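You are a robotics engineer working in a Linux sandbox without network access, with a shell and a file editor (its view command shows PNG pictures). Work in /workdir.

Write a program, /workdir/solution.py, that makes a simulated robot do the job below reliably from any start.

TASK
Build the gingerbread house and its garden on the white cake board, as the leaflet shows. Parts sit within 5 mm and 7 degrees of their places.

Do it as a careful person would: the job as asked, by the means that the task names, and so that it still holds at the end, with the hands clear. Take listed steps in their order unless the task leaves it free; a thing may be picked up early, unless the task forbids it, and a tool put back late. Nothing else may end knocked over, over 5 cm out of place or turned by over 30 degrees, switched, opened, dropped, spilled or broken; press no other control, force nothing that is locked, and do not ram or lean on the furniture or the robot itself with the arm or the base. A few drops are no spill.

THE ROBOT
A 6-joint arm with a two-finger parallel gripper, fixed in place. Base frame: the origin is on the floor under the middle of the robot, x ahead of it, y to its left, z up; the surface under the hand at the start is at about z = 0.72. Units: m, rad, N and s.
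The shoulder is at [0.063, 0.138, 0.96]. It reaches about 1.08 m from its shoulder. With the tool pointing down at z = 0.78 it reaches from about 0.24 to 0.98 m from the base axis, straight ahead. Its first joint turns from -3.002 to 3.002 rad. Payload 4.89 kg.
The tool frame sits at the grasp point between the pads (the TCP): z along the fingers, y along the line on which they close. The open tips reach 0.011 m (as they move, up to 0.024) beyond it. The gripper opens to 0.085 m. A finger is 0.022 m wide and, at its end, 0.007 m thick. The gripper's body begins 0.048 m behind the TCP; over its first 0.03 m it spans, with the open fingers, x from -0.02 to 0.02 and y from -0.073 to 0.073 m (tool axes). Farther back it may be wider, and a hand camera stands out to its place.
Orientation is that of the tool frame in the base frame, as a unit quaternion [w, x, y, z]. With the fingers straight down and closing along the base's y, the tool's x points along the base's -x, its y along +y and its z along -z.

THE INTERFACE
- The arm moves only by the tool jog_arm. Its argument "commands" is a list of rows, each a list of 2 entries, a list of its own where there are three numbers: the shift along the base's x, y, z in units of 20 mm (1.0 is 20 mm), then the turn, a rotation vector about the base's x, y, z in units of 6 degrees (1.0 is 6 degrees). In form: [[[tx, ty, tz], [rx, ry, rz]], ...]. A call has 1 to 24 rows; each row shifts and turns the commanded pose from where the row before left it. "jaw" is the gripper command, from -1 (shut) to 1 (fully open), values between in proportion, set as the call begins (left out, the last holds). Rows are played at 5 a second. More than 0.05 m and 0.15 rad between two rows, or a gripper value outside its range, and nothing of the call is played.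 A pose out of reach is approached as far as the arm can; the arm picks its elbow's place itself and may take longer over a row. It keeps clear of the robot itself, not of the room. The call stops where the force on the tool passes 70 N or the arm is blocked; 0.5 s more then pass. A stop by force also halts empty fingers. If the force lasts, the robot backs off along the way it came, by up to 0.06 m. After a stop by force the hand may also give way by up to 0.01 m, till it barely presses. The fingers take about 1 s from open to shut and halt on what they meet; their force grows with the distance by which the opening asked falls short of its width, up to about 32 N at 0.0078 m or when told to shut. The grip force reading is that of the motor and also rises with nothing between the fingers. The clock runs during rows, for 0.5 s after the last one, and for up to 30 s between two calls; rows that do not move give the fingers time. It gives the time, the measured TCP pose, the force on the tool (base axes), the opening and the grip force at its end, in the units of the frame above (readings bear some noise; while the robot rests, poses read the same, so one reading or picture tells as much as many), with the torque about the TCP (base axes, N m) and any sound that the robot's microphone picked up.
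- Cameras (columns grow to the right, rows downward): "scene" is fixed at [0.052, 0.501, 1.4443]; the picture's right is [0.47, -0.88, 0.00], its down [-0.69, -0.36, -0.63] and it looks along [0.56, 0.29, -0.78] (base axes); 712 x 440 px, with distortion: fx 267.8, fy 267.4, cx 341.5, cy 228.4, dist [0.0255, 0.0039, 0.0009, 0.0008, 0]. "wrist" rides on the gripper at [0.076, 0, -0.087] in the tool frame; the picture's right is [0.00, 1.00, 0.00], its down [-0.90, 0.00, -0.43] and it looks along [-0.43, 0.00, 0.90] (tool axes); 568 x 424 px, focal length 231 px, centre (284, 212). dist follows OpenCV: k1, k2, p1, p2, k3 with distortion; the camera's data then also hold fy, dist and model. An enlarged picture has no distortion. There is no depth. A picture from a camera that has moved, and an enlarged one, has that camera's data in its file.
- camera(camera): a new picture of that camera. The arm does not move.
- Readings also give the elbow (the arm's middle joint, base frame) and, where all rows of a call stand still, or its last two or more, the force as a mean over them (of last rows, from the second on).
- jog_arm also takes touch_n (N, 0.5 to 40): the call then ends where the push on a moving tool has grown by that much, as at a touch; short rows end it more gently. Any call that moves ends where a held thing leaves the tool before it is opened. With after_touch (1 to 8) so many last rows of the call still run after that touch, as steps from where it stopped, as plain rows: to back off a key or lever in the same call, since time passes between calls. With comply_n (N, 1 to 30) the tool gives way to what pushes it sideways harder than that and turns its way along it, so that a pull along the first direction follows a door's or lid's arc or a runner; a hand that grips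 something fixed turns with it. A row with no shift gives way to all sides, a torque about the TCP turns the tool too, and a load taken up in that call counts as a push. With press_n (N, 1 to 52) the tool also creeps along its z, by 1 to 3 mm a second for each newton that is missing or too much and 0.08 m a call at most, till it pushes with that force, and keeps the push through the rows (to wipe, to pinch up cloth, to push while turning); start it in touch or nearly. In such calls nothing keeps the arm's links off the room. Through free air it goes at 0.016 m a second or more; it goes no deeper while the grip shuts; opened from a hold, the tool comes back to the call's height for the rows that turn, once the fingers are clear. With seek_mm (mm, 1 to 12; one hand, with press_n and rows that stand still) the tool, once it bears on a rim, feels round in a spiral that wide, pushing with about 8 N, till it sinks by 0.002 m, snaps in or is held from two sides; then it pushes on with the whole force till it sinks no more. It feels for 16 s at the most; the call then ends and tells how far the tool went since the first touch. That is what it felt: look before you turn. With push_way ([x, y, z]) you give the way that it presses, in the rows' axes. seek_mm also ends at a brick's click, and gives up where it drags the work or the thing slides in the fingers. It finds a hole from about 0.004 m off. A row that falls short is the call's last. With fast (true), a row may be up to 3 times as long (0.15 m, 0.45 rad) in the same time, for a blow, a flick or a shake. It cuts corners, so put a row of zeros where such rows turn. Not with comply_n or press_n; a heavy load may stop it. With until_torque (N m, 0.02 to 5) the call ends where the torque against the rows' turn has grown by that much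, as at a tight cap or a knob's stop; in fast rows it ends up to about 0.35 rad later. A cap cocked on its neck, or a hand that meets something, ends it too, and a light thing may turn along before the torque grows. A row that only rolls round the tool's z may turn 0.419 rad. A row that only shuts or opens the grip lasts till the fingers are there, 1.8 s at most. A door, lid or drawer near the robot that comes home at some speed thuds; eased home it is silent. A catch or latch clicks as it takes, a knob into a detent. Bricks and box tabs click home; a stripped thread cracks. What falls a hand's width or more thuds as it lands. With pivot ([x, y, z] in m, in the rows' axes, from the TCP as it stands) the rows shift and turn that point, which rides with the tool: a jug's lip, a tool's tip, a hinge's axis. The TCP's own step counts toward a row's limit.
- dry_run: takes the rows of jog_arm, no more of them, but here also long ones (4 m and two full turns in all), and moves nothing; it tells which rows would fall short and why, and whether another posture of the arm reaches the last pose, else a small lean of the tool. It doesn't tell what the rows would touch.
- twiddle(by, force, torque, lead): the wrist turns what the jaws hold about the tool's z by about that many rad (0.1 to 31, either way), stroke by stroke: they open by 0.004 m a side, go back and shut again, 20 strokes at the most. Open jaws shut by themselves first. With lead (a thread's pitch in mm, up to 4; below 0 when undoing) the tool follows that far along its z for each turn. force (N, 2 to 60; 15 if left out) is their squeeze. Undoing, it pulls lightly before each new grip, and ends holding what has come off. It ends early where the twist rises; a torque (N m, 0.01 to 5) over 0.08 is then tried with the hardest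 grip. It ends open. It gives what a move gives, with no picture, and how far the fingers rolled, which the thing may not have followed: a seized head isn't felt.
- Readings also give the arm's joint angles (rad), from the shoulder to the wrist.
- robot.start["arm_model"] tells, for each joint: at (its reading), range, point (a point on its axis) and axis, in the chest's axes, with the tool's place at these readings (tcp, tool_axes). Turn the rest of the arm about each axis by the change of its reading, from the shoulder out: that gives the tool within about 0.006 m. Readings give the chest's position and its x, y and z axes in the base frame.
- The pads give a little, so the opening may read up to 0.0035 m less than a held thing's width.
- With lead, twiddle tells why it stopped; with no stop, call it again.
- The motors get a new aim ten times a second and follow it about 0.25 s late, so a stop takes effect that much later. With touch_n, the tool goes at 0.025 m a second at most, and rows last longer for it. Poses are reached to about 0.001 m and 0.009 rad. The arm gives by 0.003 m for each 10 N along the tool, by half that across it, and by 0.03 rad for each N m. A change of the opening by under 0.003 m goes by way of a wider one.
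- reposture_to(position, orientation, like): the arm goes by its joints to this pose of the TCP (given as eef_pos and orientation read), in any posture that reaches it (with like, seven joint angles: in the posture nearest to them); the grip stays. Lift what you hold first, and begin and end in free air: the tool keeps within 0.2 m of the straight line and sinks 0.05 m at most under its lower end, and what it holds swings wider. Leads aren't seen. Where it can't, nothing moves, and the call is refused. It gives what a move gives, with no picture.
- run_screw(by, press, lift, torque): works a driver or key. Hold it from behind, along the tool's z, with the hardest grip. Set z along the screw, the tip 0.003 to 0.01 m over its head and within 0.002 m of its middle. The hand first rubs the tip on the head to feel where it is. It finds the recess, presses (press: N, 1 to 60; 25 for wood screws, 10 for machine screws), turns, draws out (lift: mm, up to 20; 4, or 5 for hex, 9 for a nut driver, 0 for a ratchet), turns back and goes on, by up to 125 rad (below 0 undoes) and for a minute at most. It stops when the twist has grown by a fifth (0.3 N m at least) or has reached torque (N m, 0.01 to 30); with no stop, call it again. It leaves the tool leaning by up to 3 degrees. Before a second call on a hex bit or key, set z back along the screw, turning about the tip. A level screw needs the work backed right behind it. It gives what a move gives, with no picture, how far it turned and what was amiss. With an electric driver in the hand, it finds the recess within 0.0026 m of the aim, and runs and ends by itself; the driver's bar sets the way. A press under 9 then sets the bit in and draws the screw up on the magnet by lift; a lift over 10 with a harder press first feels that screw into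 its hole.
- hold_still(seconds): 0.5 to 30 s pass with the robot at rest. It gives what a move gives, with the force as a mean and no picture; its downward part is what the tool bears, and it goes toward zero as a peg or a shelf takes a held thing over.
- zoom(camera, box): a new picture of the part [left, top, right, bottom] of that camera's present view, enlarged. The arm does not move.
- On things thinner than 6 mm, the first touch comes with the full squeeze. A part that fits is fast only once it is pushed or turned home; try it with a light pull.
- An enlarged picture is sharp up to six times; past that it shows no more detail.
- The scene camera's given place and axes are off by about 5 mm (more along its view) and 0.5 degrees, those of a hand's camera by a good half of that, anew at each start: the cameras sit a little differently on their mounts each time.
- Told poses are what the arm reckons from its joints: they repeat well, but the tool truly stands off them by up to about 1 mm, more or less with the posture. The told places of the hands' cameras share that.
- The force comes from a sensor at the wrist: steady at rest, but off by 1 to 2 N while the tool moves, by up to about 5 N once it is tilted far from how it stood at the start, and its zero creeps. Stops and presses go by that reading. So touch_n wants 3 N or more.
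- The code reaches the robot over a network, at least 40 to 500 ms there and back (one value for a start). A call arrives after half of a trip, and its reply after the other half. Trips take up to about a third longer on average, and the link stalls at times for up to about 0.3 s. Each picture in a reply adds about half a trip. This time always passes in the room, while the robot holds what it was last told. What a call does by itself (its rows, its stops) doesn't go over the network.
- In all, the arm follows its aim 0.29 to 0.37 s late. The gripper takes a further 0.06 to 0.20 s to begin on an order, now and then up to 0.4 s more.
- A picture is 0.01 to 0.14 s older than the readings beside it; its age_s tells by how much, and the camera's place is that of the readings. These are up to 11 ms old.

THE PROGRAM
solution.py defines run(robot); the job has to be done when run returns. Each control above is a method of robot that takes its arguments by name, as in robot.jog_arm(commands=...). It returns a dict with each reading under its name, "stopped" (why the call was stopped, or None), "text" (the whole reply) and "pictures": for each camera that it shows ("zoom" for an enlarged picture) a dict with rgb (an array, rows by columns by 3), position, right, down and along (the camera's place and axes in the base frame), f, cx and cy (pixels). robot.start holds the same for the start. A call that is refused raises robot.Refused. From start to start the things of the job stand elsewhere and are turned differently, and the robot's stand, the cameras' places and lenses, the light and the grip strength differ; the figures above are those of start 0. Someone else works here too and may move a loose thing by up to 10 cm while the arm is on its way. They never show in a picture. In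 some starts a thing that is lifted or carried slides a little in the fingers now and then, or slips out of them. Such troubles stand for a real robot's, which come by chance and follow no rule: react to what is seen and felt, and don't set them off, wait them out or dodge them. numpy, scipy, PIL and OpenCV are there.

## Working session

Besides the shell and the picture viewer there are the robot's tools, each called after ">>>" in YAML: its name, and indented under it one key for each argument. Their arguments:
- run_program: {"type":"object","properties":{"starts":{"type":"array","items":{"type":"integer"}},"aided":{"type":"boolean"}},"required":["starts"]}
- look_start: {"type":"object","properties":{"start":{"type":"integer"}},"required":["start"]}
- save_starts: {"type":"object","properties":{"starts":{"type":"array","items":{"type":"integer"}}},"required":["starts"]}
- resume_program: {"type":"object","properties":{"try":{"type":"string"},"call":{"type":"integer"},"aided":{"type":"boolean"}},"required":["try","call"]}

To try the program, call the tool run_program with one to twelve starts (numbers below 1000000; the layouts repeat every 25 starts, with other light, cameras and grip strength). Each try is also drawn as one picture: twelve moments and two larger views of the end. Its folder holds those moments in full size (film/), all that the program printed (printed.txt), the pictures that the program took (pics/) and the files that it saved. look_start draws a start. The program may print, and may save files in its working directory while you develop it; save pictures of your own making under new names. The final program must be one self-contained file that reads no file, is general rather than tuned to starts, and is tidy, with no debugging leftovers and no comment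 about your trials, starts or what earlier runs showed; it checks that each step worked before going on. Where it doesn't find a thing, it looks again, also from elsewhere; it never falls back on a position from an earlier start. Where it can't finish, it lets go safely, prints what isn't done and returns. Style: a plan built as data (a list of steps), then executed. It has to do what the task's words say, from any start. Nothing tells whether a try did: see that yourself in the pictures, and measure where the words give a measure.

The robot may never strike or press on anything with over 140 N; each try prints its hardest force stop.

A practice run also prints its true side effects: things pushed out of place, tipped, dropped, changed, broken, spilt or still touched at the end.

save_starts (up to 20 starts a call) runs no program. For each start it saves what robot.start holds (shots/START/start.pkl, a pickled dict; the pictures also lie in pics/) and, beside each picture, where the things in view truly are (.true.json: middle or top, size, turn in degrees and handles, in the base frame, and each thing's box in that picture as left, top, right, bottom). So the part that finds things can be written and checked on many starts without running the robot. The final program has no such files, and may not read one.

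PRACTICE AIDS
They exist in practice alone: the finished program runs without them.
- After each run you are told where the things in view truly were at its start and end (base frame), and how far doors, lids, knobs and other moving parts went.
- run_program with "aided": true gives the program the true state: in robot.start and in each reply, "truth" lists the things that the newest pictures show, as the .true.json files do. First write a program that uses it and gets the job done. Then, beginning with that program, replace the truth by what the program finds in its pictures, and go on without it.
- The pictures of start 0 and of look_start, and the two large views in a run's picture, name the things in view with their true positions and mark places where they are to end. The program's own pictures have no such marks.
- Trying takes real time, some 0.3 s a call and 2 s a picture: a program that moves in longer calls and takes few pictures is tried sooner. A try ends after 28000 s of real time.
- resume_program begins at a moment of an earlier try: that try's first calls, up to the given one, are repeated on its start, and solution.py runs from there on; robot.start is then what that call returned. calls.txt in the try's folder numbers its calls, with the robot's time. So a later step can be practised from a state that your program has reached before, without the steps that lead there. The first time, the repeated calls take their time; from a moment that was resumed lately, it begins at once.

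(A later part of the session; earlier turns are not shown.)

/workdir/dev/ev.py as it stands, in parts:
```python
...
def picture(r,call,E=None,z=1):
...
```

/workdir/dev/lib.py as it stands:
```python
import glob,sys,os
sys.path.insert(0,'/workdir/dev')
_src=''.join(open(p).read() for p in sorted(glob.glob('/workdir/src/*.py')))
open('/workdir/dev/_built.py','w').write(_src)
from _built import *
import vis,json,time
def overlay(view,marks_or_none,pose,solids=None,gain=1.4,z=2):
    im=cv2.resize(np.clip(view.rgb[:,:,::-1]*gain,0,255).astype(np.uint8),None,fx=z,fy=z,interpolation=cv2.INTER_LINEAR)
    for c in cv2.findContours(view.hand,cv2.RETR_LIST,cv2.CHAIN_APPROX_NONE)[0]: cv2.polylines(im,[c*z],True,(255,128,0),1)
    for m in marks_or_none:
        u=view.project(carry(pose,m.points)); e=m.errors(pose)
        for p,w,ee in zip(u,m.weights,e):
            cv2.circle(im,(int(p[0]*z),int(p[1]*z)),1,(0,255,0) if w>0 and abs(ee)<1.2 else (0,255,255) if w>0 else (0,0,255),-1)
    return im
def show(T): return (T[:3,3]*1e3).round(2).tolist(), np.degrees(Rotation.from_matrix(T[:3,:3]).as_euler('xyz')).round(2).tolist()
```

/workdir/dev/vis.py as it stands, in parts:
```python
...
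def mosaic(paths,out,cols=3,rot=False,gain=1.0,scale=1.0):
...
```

```bash
cd /workdir/dev; sed -n 272,300p ../runs/023_start553/log.txt | cut -c1-200; python3 - <<'E'
from ev import *
ims=[]
for r,c in (('023_start551',64),('023_start551',109),('023_start553',270),('023_start553',333),('023_start553',378),('023_start553',381)):
    try: ims.append(picture(r,c))
    except Exception as e: print(r,c,e)
vis.mosaic(ims,'/workdir/pics/m.png',3,True,scale=0.8)
E
```

```text
STEP left tree tip c366 t656 real 827
   refit c368 tree tip merit 0.94 fill 1.00 n 76/77 moved [0.66, 0.26, -0.05] [-0.1, 0.1, 0.4]
   plan cpu 0.4 from [742.0, 446.0, 765.0] up 1.00 lean 0>0 cost 0.18 hold [-0.0, 0.0, 81.9] [180.0, 0.0, 0.0] 
      c370 t662 follow 1 {'jaw': 12.0} z 862.0 F [0.1, 0.1, -0.6] open 12.0 sq 0.1 
   refit c372 tree tip merit 0.98 fill 1.00 n 176/176 moved [-0.38, -0.37, 0.05] [0.5, 0.3, 0.0]
      c374 t669 follow 8 {'touch_n': 5} z 809.9 F [0.1, 0.3, -0.1] open 12.0 sq 0.0 
      c375 t670 follow 1 {'jaw': 4.5} z 809.9 F [0.3, 0.4, 0.1] open 6.0 sq 4.9 
   load c378 share 0.89 n 68 grip pt [0.04, 0.25, -0.05] turn(tool) [-0.3, 2.2, 0.1] foot(world) [-2.21, -1.36, 0.09]
   board c378 share 1.00 n 109 [0.13, 0.08, -0.08] [0.0, -0.0, 0.0] True
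      c380 t681 follow 5 {'touch_n': 4} z 875.1 F [0.5, 0.3, 0.1] open 6.0 sq 5.1 
   load c381 share 0.81 n 85 grip pt [-0.06, -0.04, 0.01] turn(tool) [-0.1, 0.1, 0.0] foot(world) [-0.04, 0.02, -0.0]
   board c381 share 1.00 n 20 [0.24, 0.13, 0.02] [-0.0, 0.0, -0.0] True
      c383 t686 follow 41 {'touch_n': 3} z 848.9 F [0.4, -0.2, 0.4] open 6.0 sq 5.3 stopped in row 20: the force on the tool changed by as much as was asked; the commanded po
      c384 t704 follow 3 {'press_n': 4, 'seek_mm': 2, 'push_way': [0, 0, -1]} z 846.9 F [0.7, 0.2, 3.5] open 6.0 sq 5.5 
   load c386 share 0.81 n 62 grip pt [0.29, -0.02, 0.24] turn(tool) [0.0, 3.0, -0.0] foot(world) [-2.55, -2.65, -0.18]
   board c386 share 0.65 n 74 [-0.43, 0.81, -0.02] [-0.0, -0.0, 0.3] True
      c388 t709 follow 5 {'touch_n': 4} z 874.7 F [0.8, -0.3, -0.2] open 6.0 sq 5.6 
   load c389 share 0.75 n 77 grip pt [0.06, 0.01, 0.07] turn(tool) [-0.0, 0.0, 0.0] foot(world) [-0.07, -0.05, -0.08]
   board c389 share 0.29 n 7 [0.0, 0.0, 0.0] [0.0, 0.0, -0.0] True
      c391 t715 follow 40 {'touch_n': 3} z 847.5 F [0.3, 0.1, 0.1] open 6.0 sq 5.6 stopped in row 21: the force on the tool changed by as much as was asked; the commanded po
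      c392 t732 follow 3 {'press_n': 4, 'seek_mm': 3, 'push_way': [0, 0, -1]} z 844.8 F [0.9, -0.2, 3.5] open 6.4 sq 5.8 
   load c394 share 0.73 n 59 grip pt [0.59, -0.17, 0.18] turn(tool) [0.7, 1.0, -0.1] foot(world) [-0.53, -1.87, -0.23]
   board c394 share 0.35 n 42 [0.0, 0.0, 0.0] [0.0, 0.0, -0.0] True
      c396 t737 follow 5 {'touch_n': 4} z 875.0 F [0.5, 0.2, -0.2] open 6.0 sq 5.2 
   load c397 share 0.77 n 85 grip pt [0.06, 0.09, 0.04] turn(tool) [0.2, 0.0, -0.0] foot(world) [0.04, -0.16, -0.04]
   board c397 share 0.43 n 12 [-0.02, 0.39, -0.0] [0.0, -0.0, -0.0] True
      c399 t740 follow 40 {'touch_n': 3} z 869.1 F [0.6, -0.4, 0.4] open 6.0 sq 5.2 stopped in row 3: the force on the tool changed by as much as was asked; the commanded pos
      c400 t757 follow 3 {'press_n': 4, 'seek_mm': 4, 'push_way': [0, 0, -1]} z 867.0 F [0.8, 0.2, 3.4] open 6.0 sq 5.1 
   load c402 share 0.81 n 64 grip pt [0.69, 0.23, 0.3] turn(tool) [-0.5, 0.8, 0.3] foot(world) [-1.65, -0.52, -0.36]
```

View /workdir/pics/m.png

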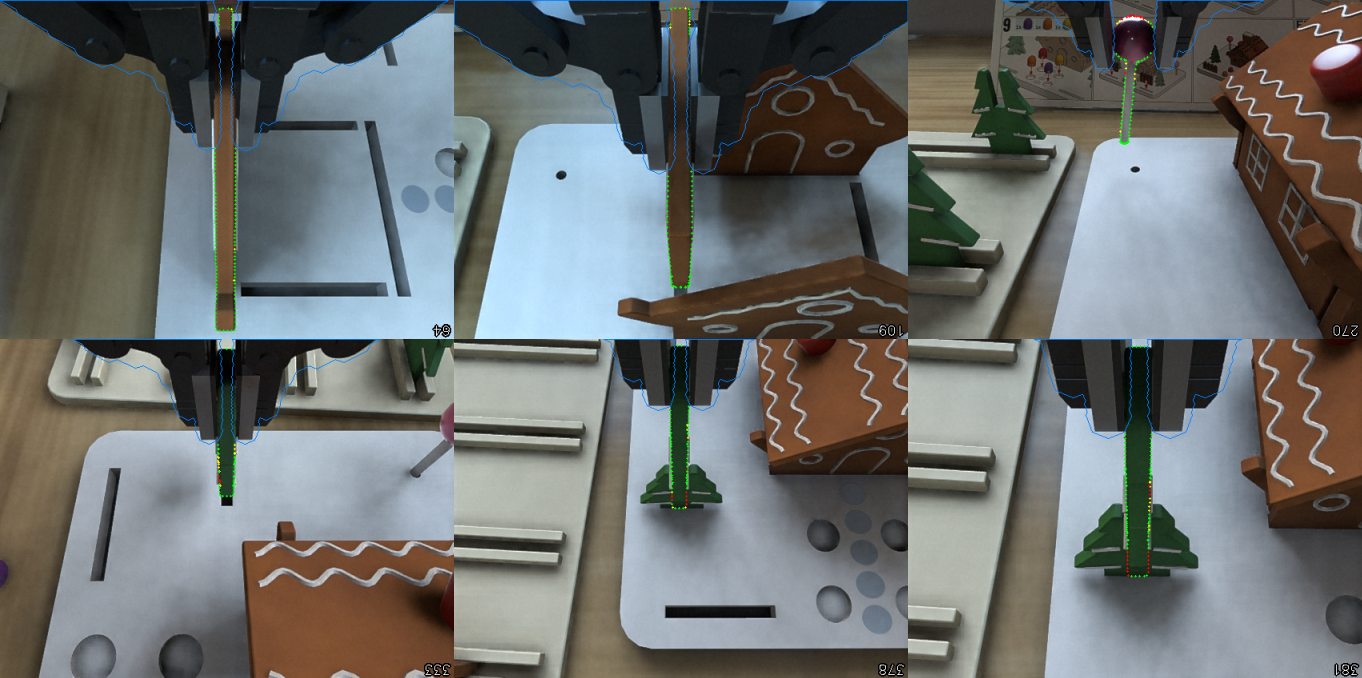

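```bash
cd /workdir; cat runs/025_start550/printed.txt | cut -c1-120; head -30 runs/023_start551/calls.txt | cut -c1-150 | tail -5; grep -h "torque" runs/023_start551/*.txt | head -3
```

```text
0 cmd [0.0, 0.0] got [0.6, -0.2] ([0.0, 0.0], [0.57, -0.23])
s cmd [0.3, 0.0] got [0.6, -0.2] ([0.01, 0.03], [0.57, -0.23])
s cmd [0.6, 0.0] got [0.6, -0.2] ([0.02, 0.0], [0.58, -0.23])
s cmd [0.9, 0.0] got [0.6, -0.2] ([0.01, 0.03], [0.57, -0.23])
s cmd [1.2, 0.0] got [1.5, 0.5] ([-0.24, -0.02], [1.18, 0.42])
s cmd [1.5, 0.0] got [1.8, -0.4] ([-0.31, 0.39], [1.81, -0.04])
s cmd [1.8, 0.0] got [1.8, -0.3] ([-0.33, 0.4], [1.79, -0.09])
s cmd [1.5, 0.0] got [1.8, -0.3] ([-0.3, 0.38], [1.79, -0.11])
s cmd [1.2, 0.0] got [1.8, -0.3] ([-0.3, 0.38], [1.79, -0.15])
s cmd [0.9, 0.0] got [1.3, 0.5] ([-0.2, 0.35], [1.25, 0.53])
s cmd [0.6, 0.0] got [0.5, -0.4] ([-0.3, 0.35], [0.45, -0.16])
s cmd [0.3, 0.0] got [0.5, -0.5] ([-0.31, 0.32], [0.42, -0.21])
hop cmd [0.6, 0.0] got [0.5, -0.5] 
hop cmd [0.9, 0.0] got [1.1, -0.0] 
hop cmd [1.2, 0.0] got [1.0, 0.3] 
hop cmd [1.5, 0.0] got [1.4, -0.2] 
hop cmd [1.5, 0.3] got [1.4, -0.2] 
hop cmd [1.5, 0.6] got [1.7, 0.9] 
hop cmd [1.5, 0.9] got [1.7, 0.9] 
hop cmd [1.5, 1.2] got [1.7, 0.9] 
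hop cmd [1.5, 0.9] got [1.6, 0.8] 
hop cmd [1.5, 0.6] got [1.6, 0.8] 
hop cmd [1.5, 0.3] got [1.5, 0.7] 
hop cmd [1.5, 0.0] got [2.1, 0.1] 
diag cmd [1.5, 0.0] got [1.8, -0.2] 
diag cmd [1.5, 0.0] got [1.7, -0.1] 
diag cmd [1.8, 0.0] got [2.0, -0.5] 
diag cmd [2.1, 0.0] got [2.5, -0.2] 
diag cmd [2.4, 0.0] got [2.4, 0.2] 
diag cmd [2.4, 0.3] got [2.6, -0.1] 
diag cmd [2.4, 0.6] got [2.3, 0.2] 
diag cmd [2.4, 0.9] got [2.7, 1.4] 
diag cmd [2.4, 0.6] got [2.3, 0.3] 
diag cmd [2.4, 0.3] got [2.7, -0.1] 
diag cmd [2.4, 0.0] got [2.5, 0.1] 
26 38.8 s zoom
27 40.5 s jog_arm
28 40.6 s zoom
29 42.9 s jog_arm
30 43.0 s zoom
```

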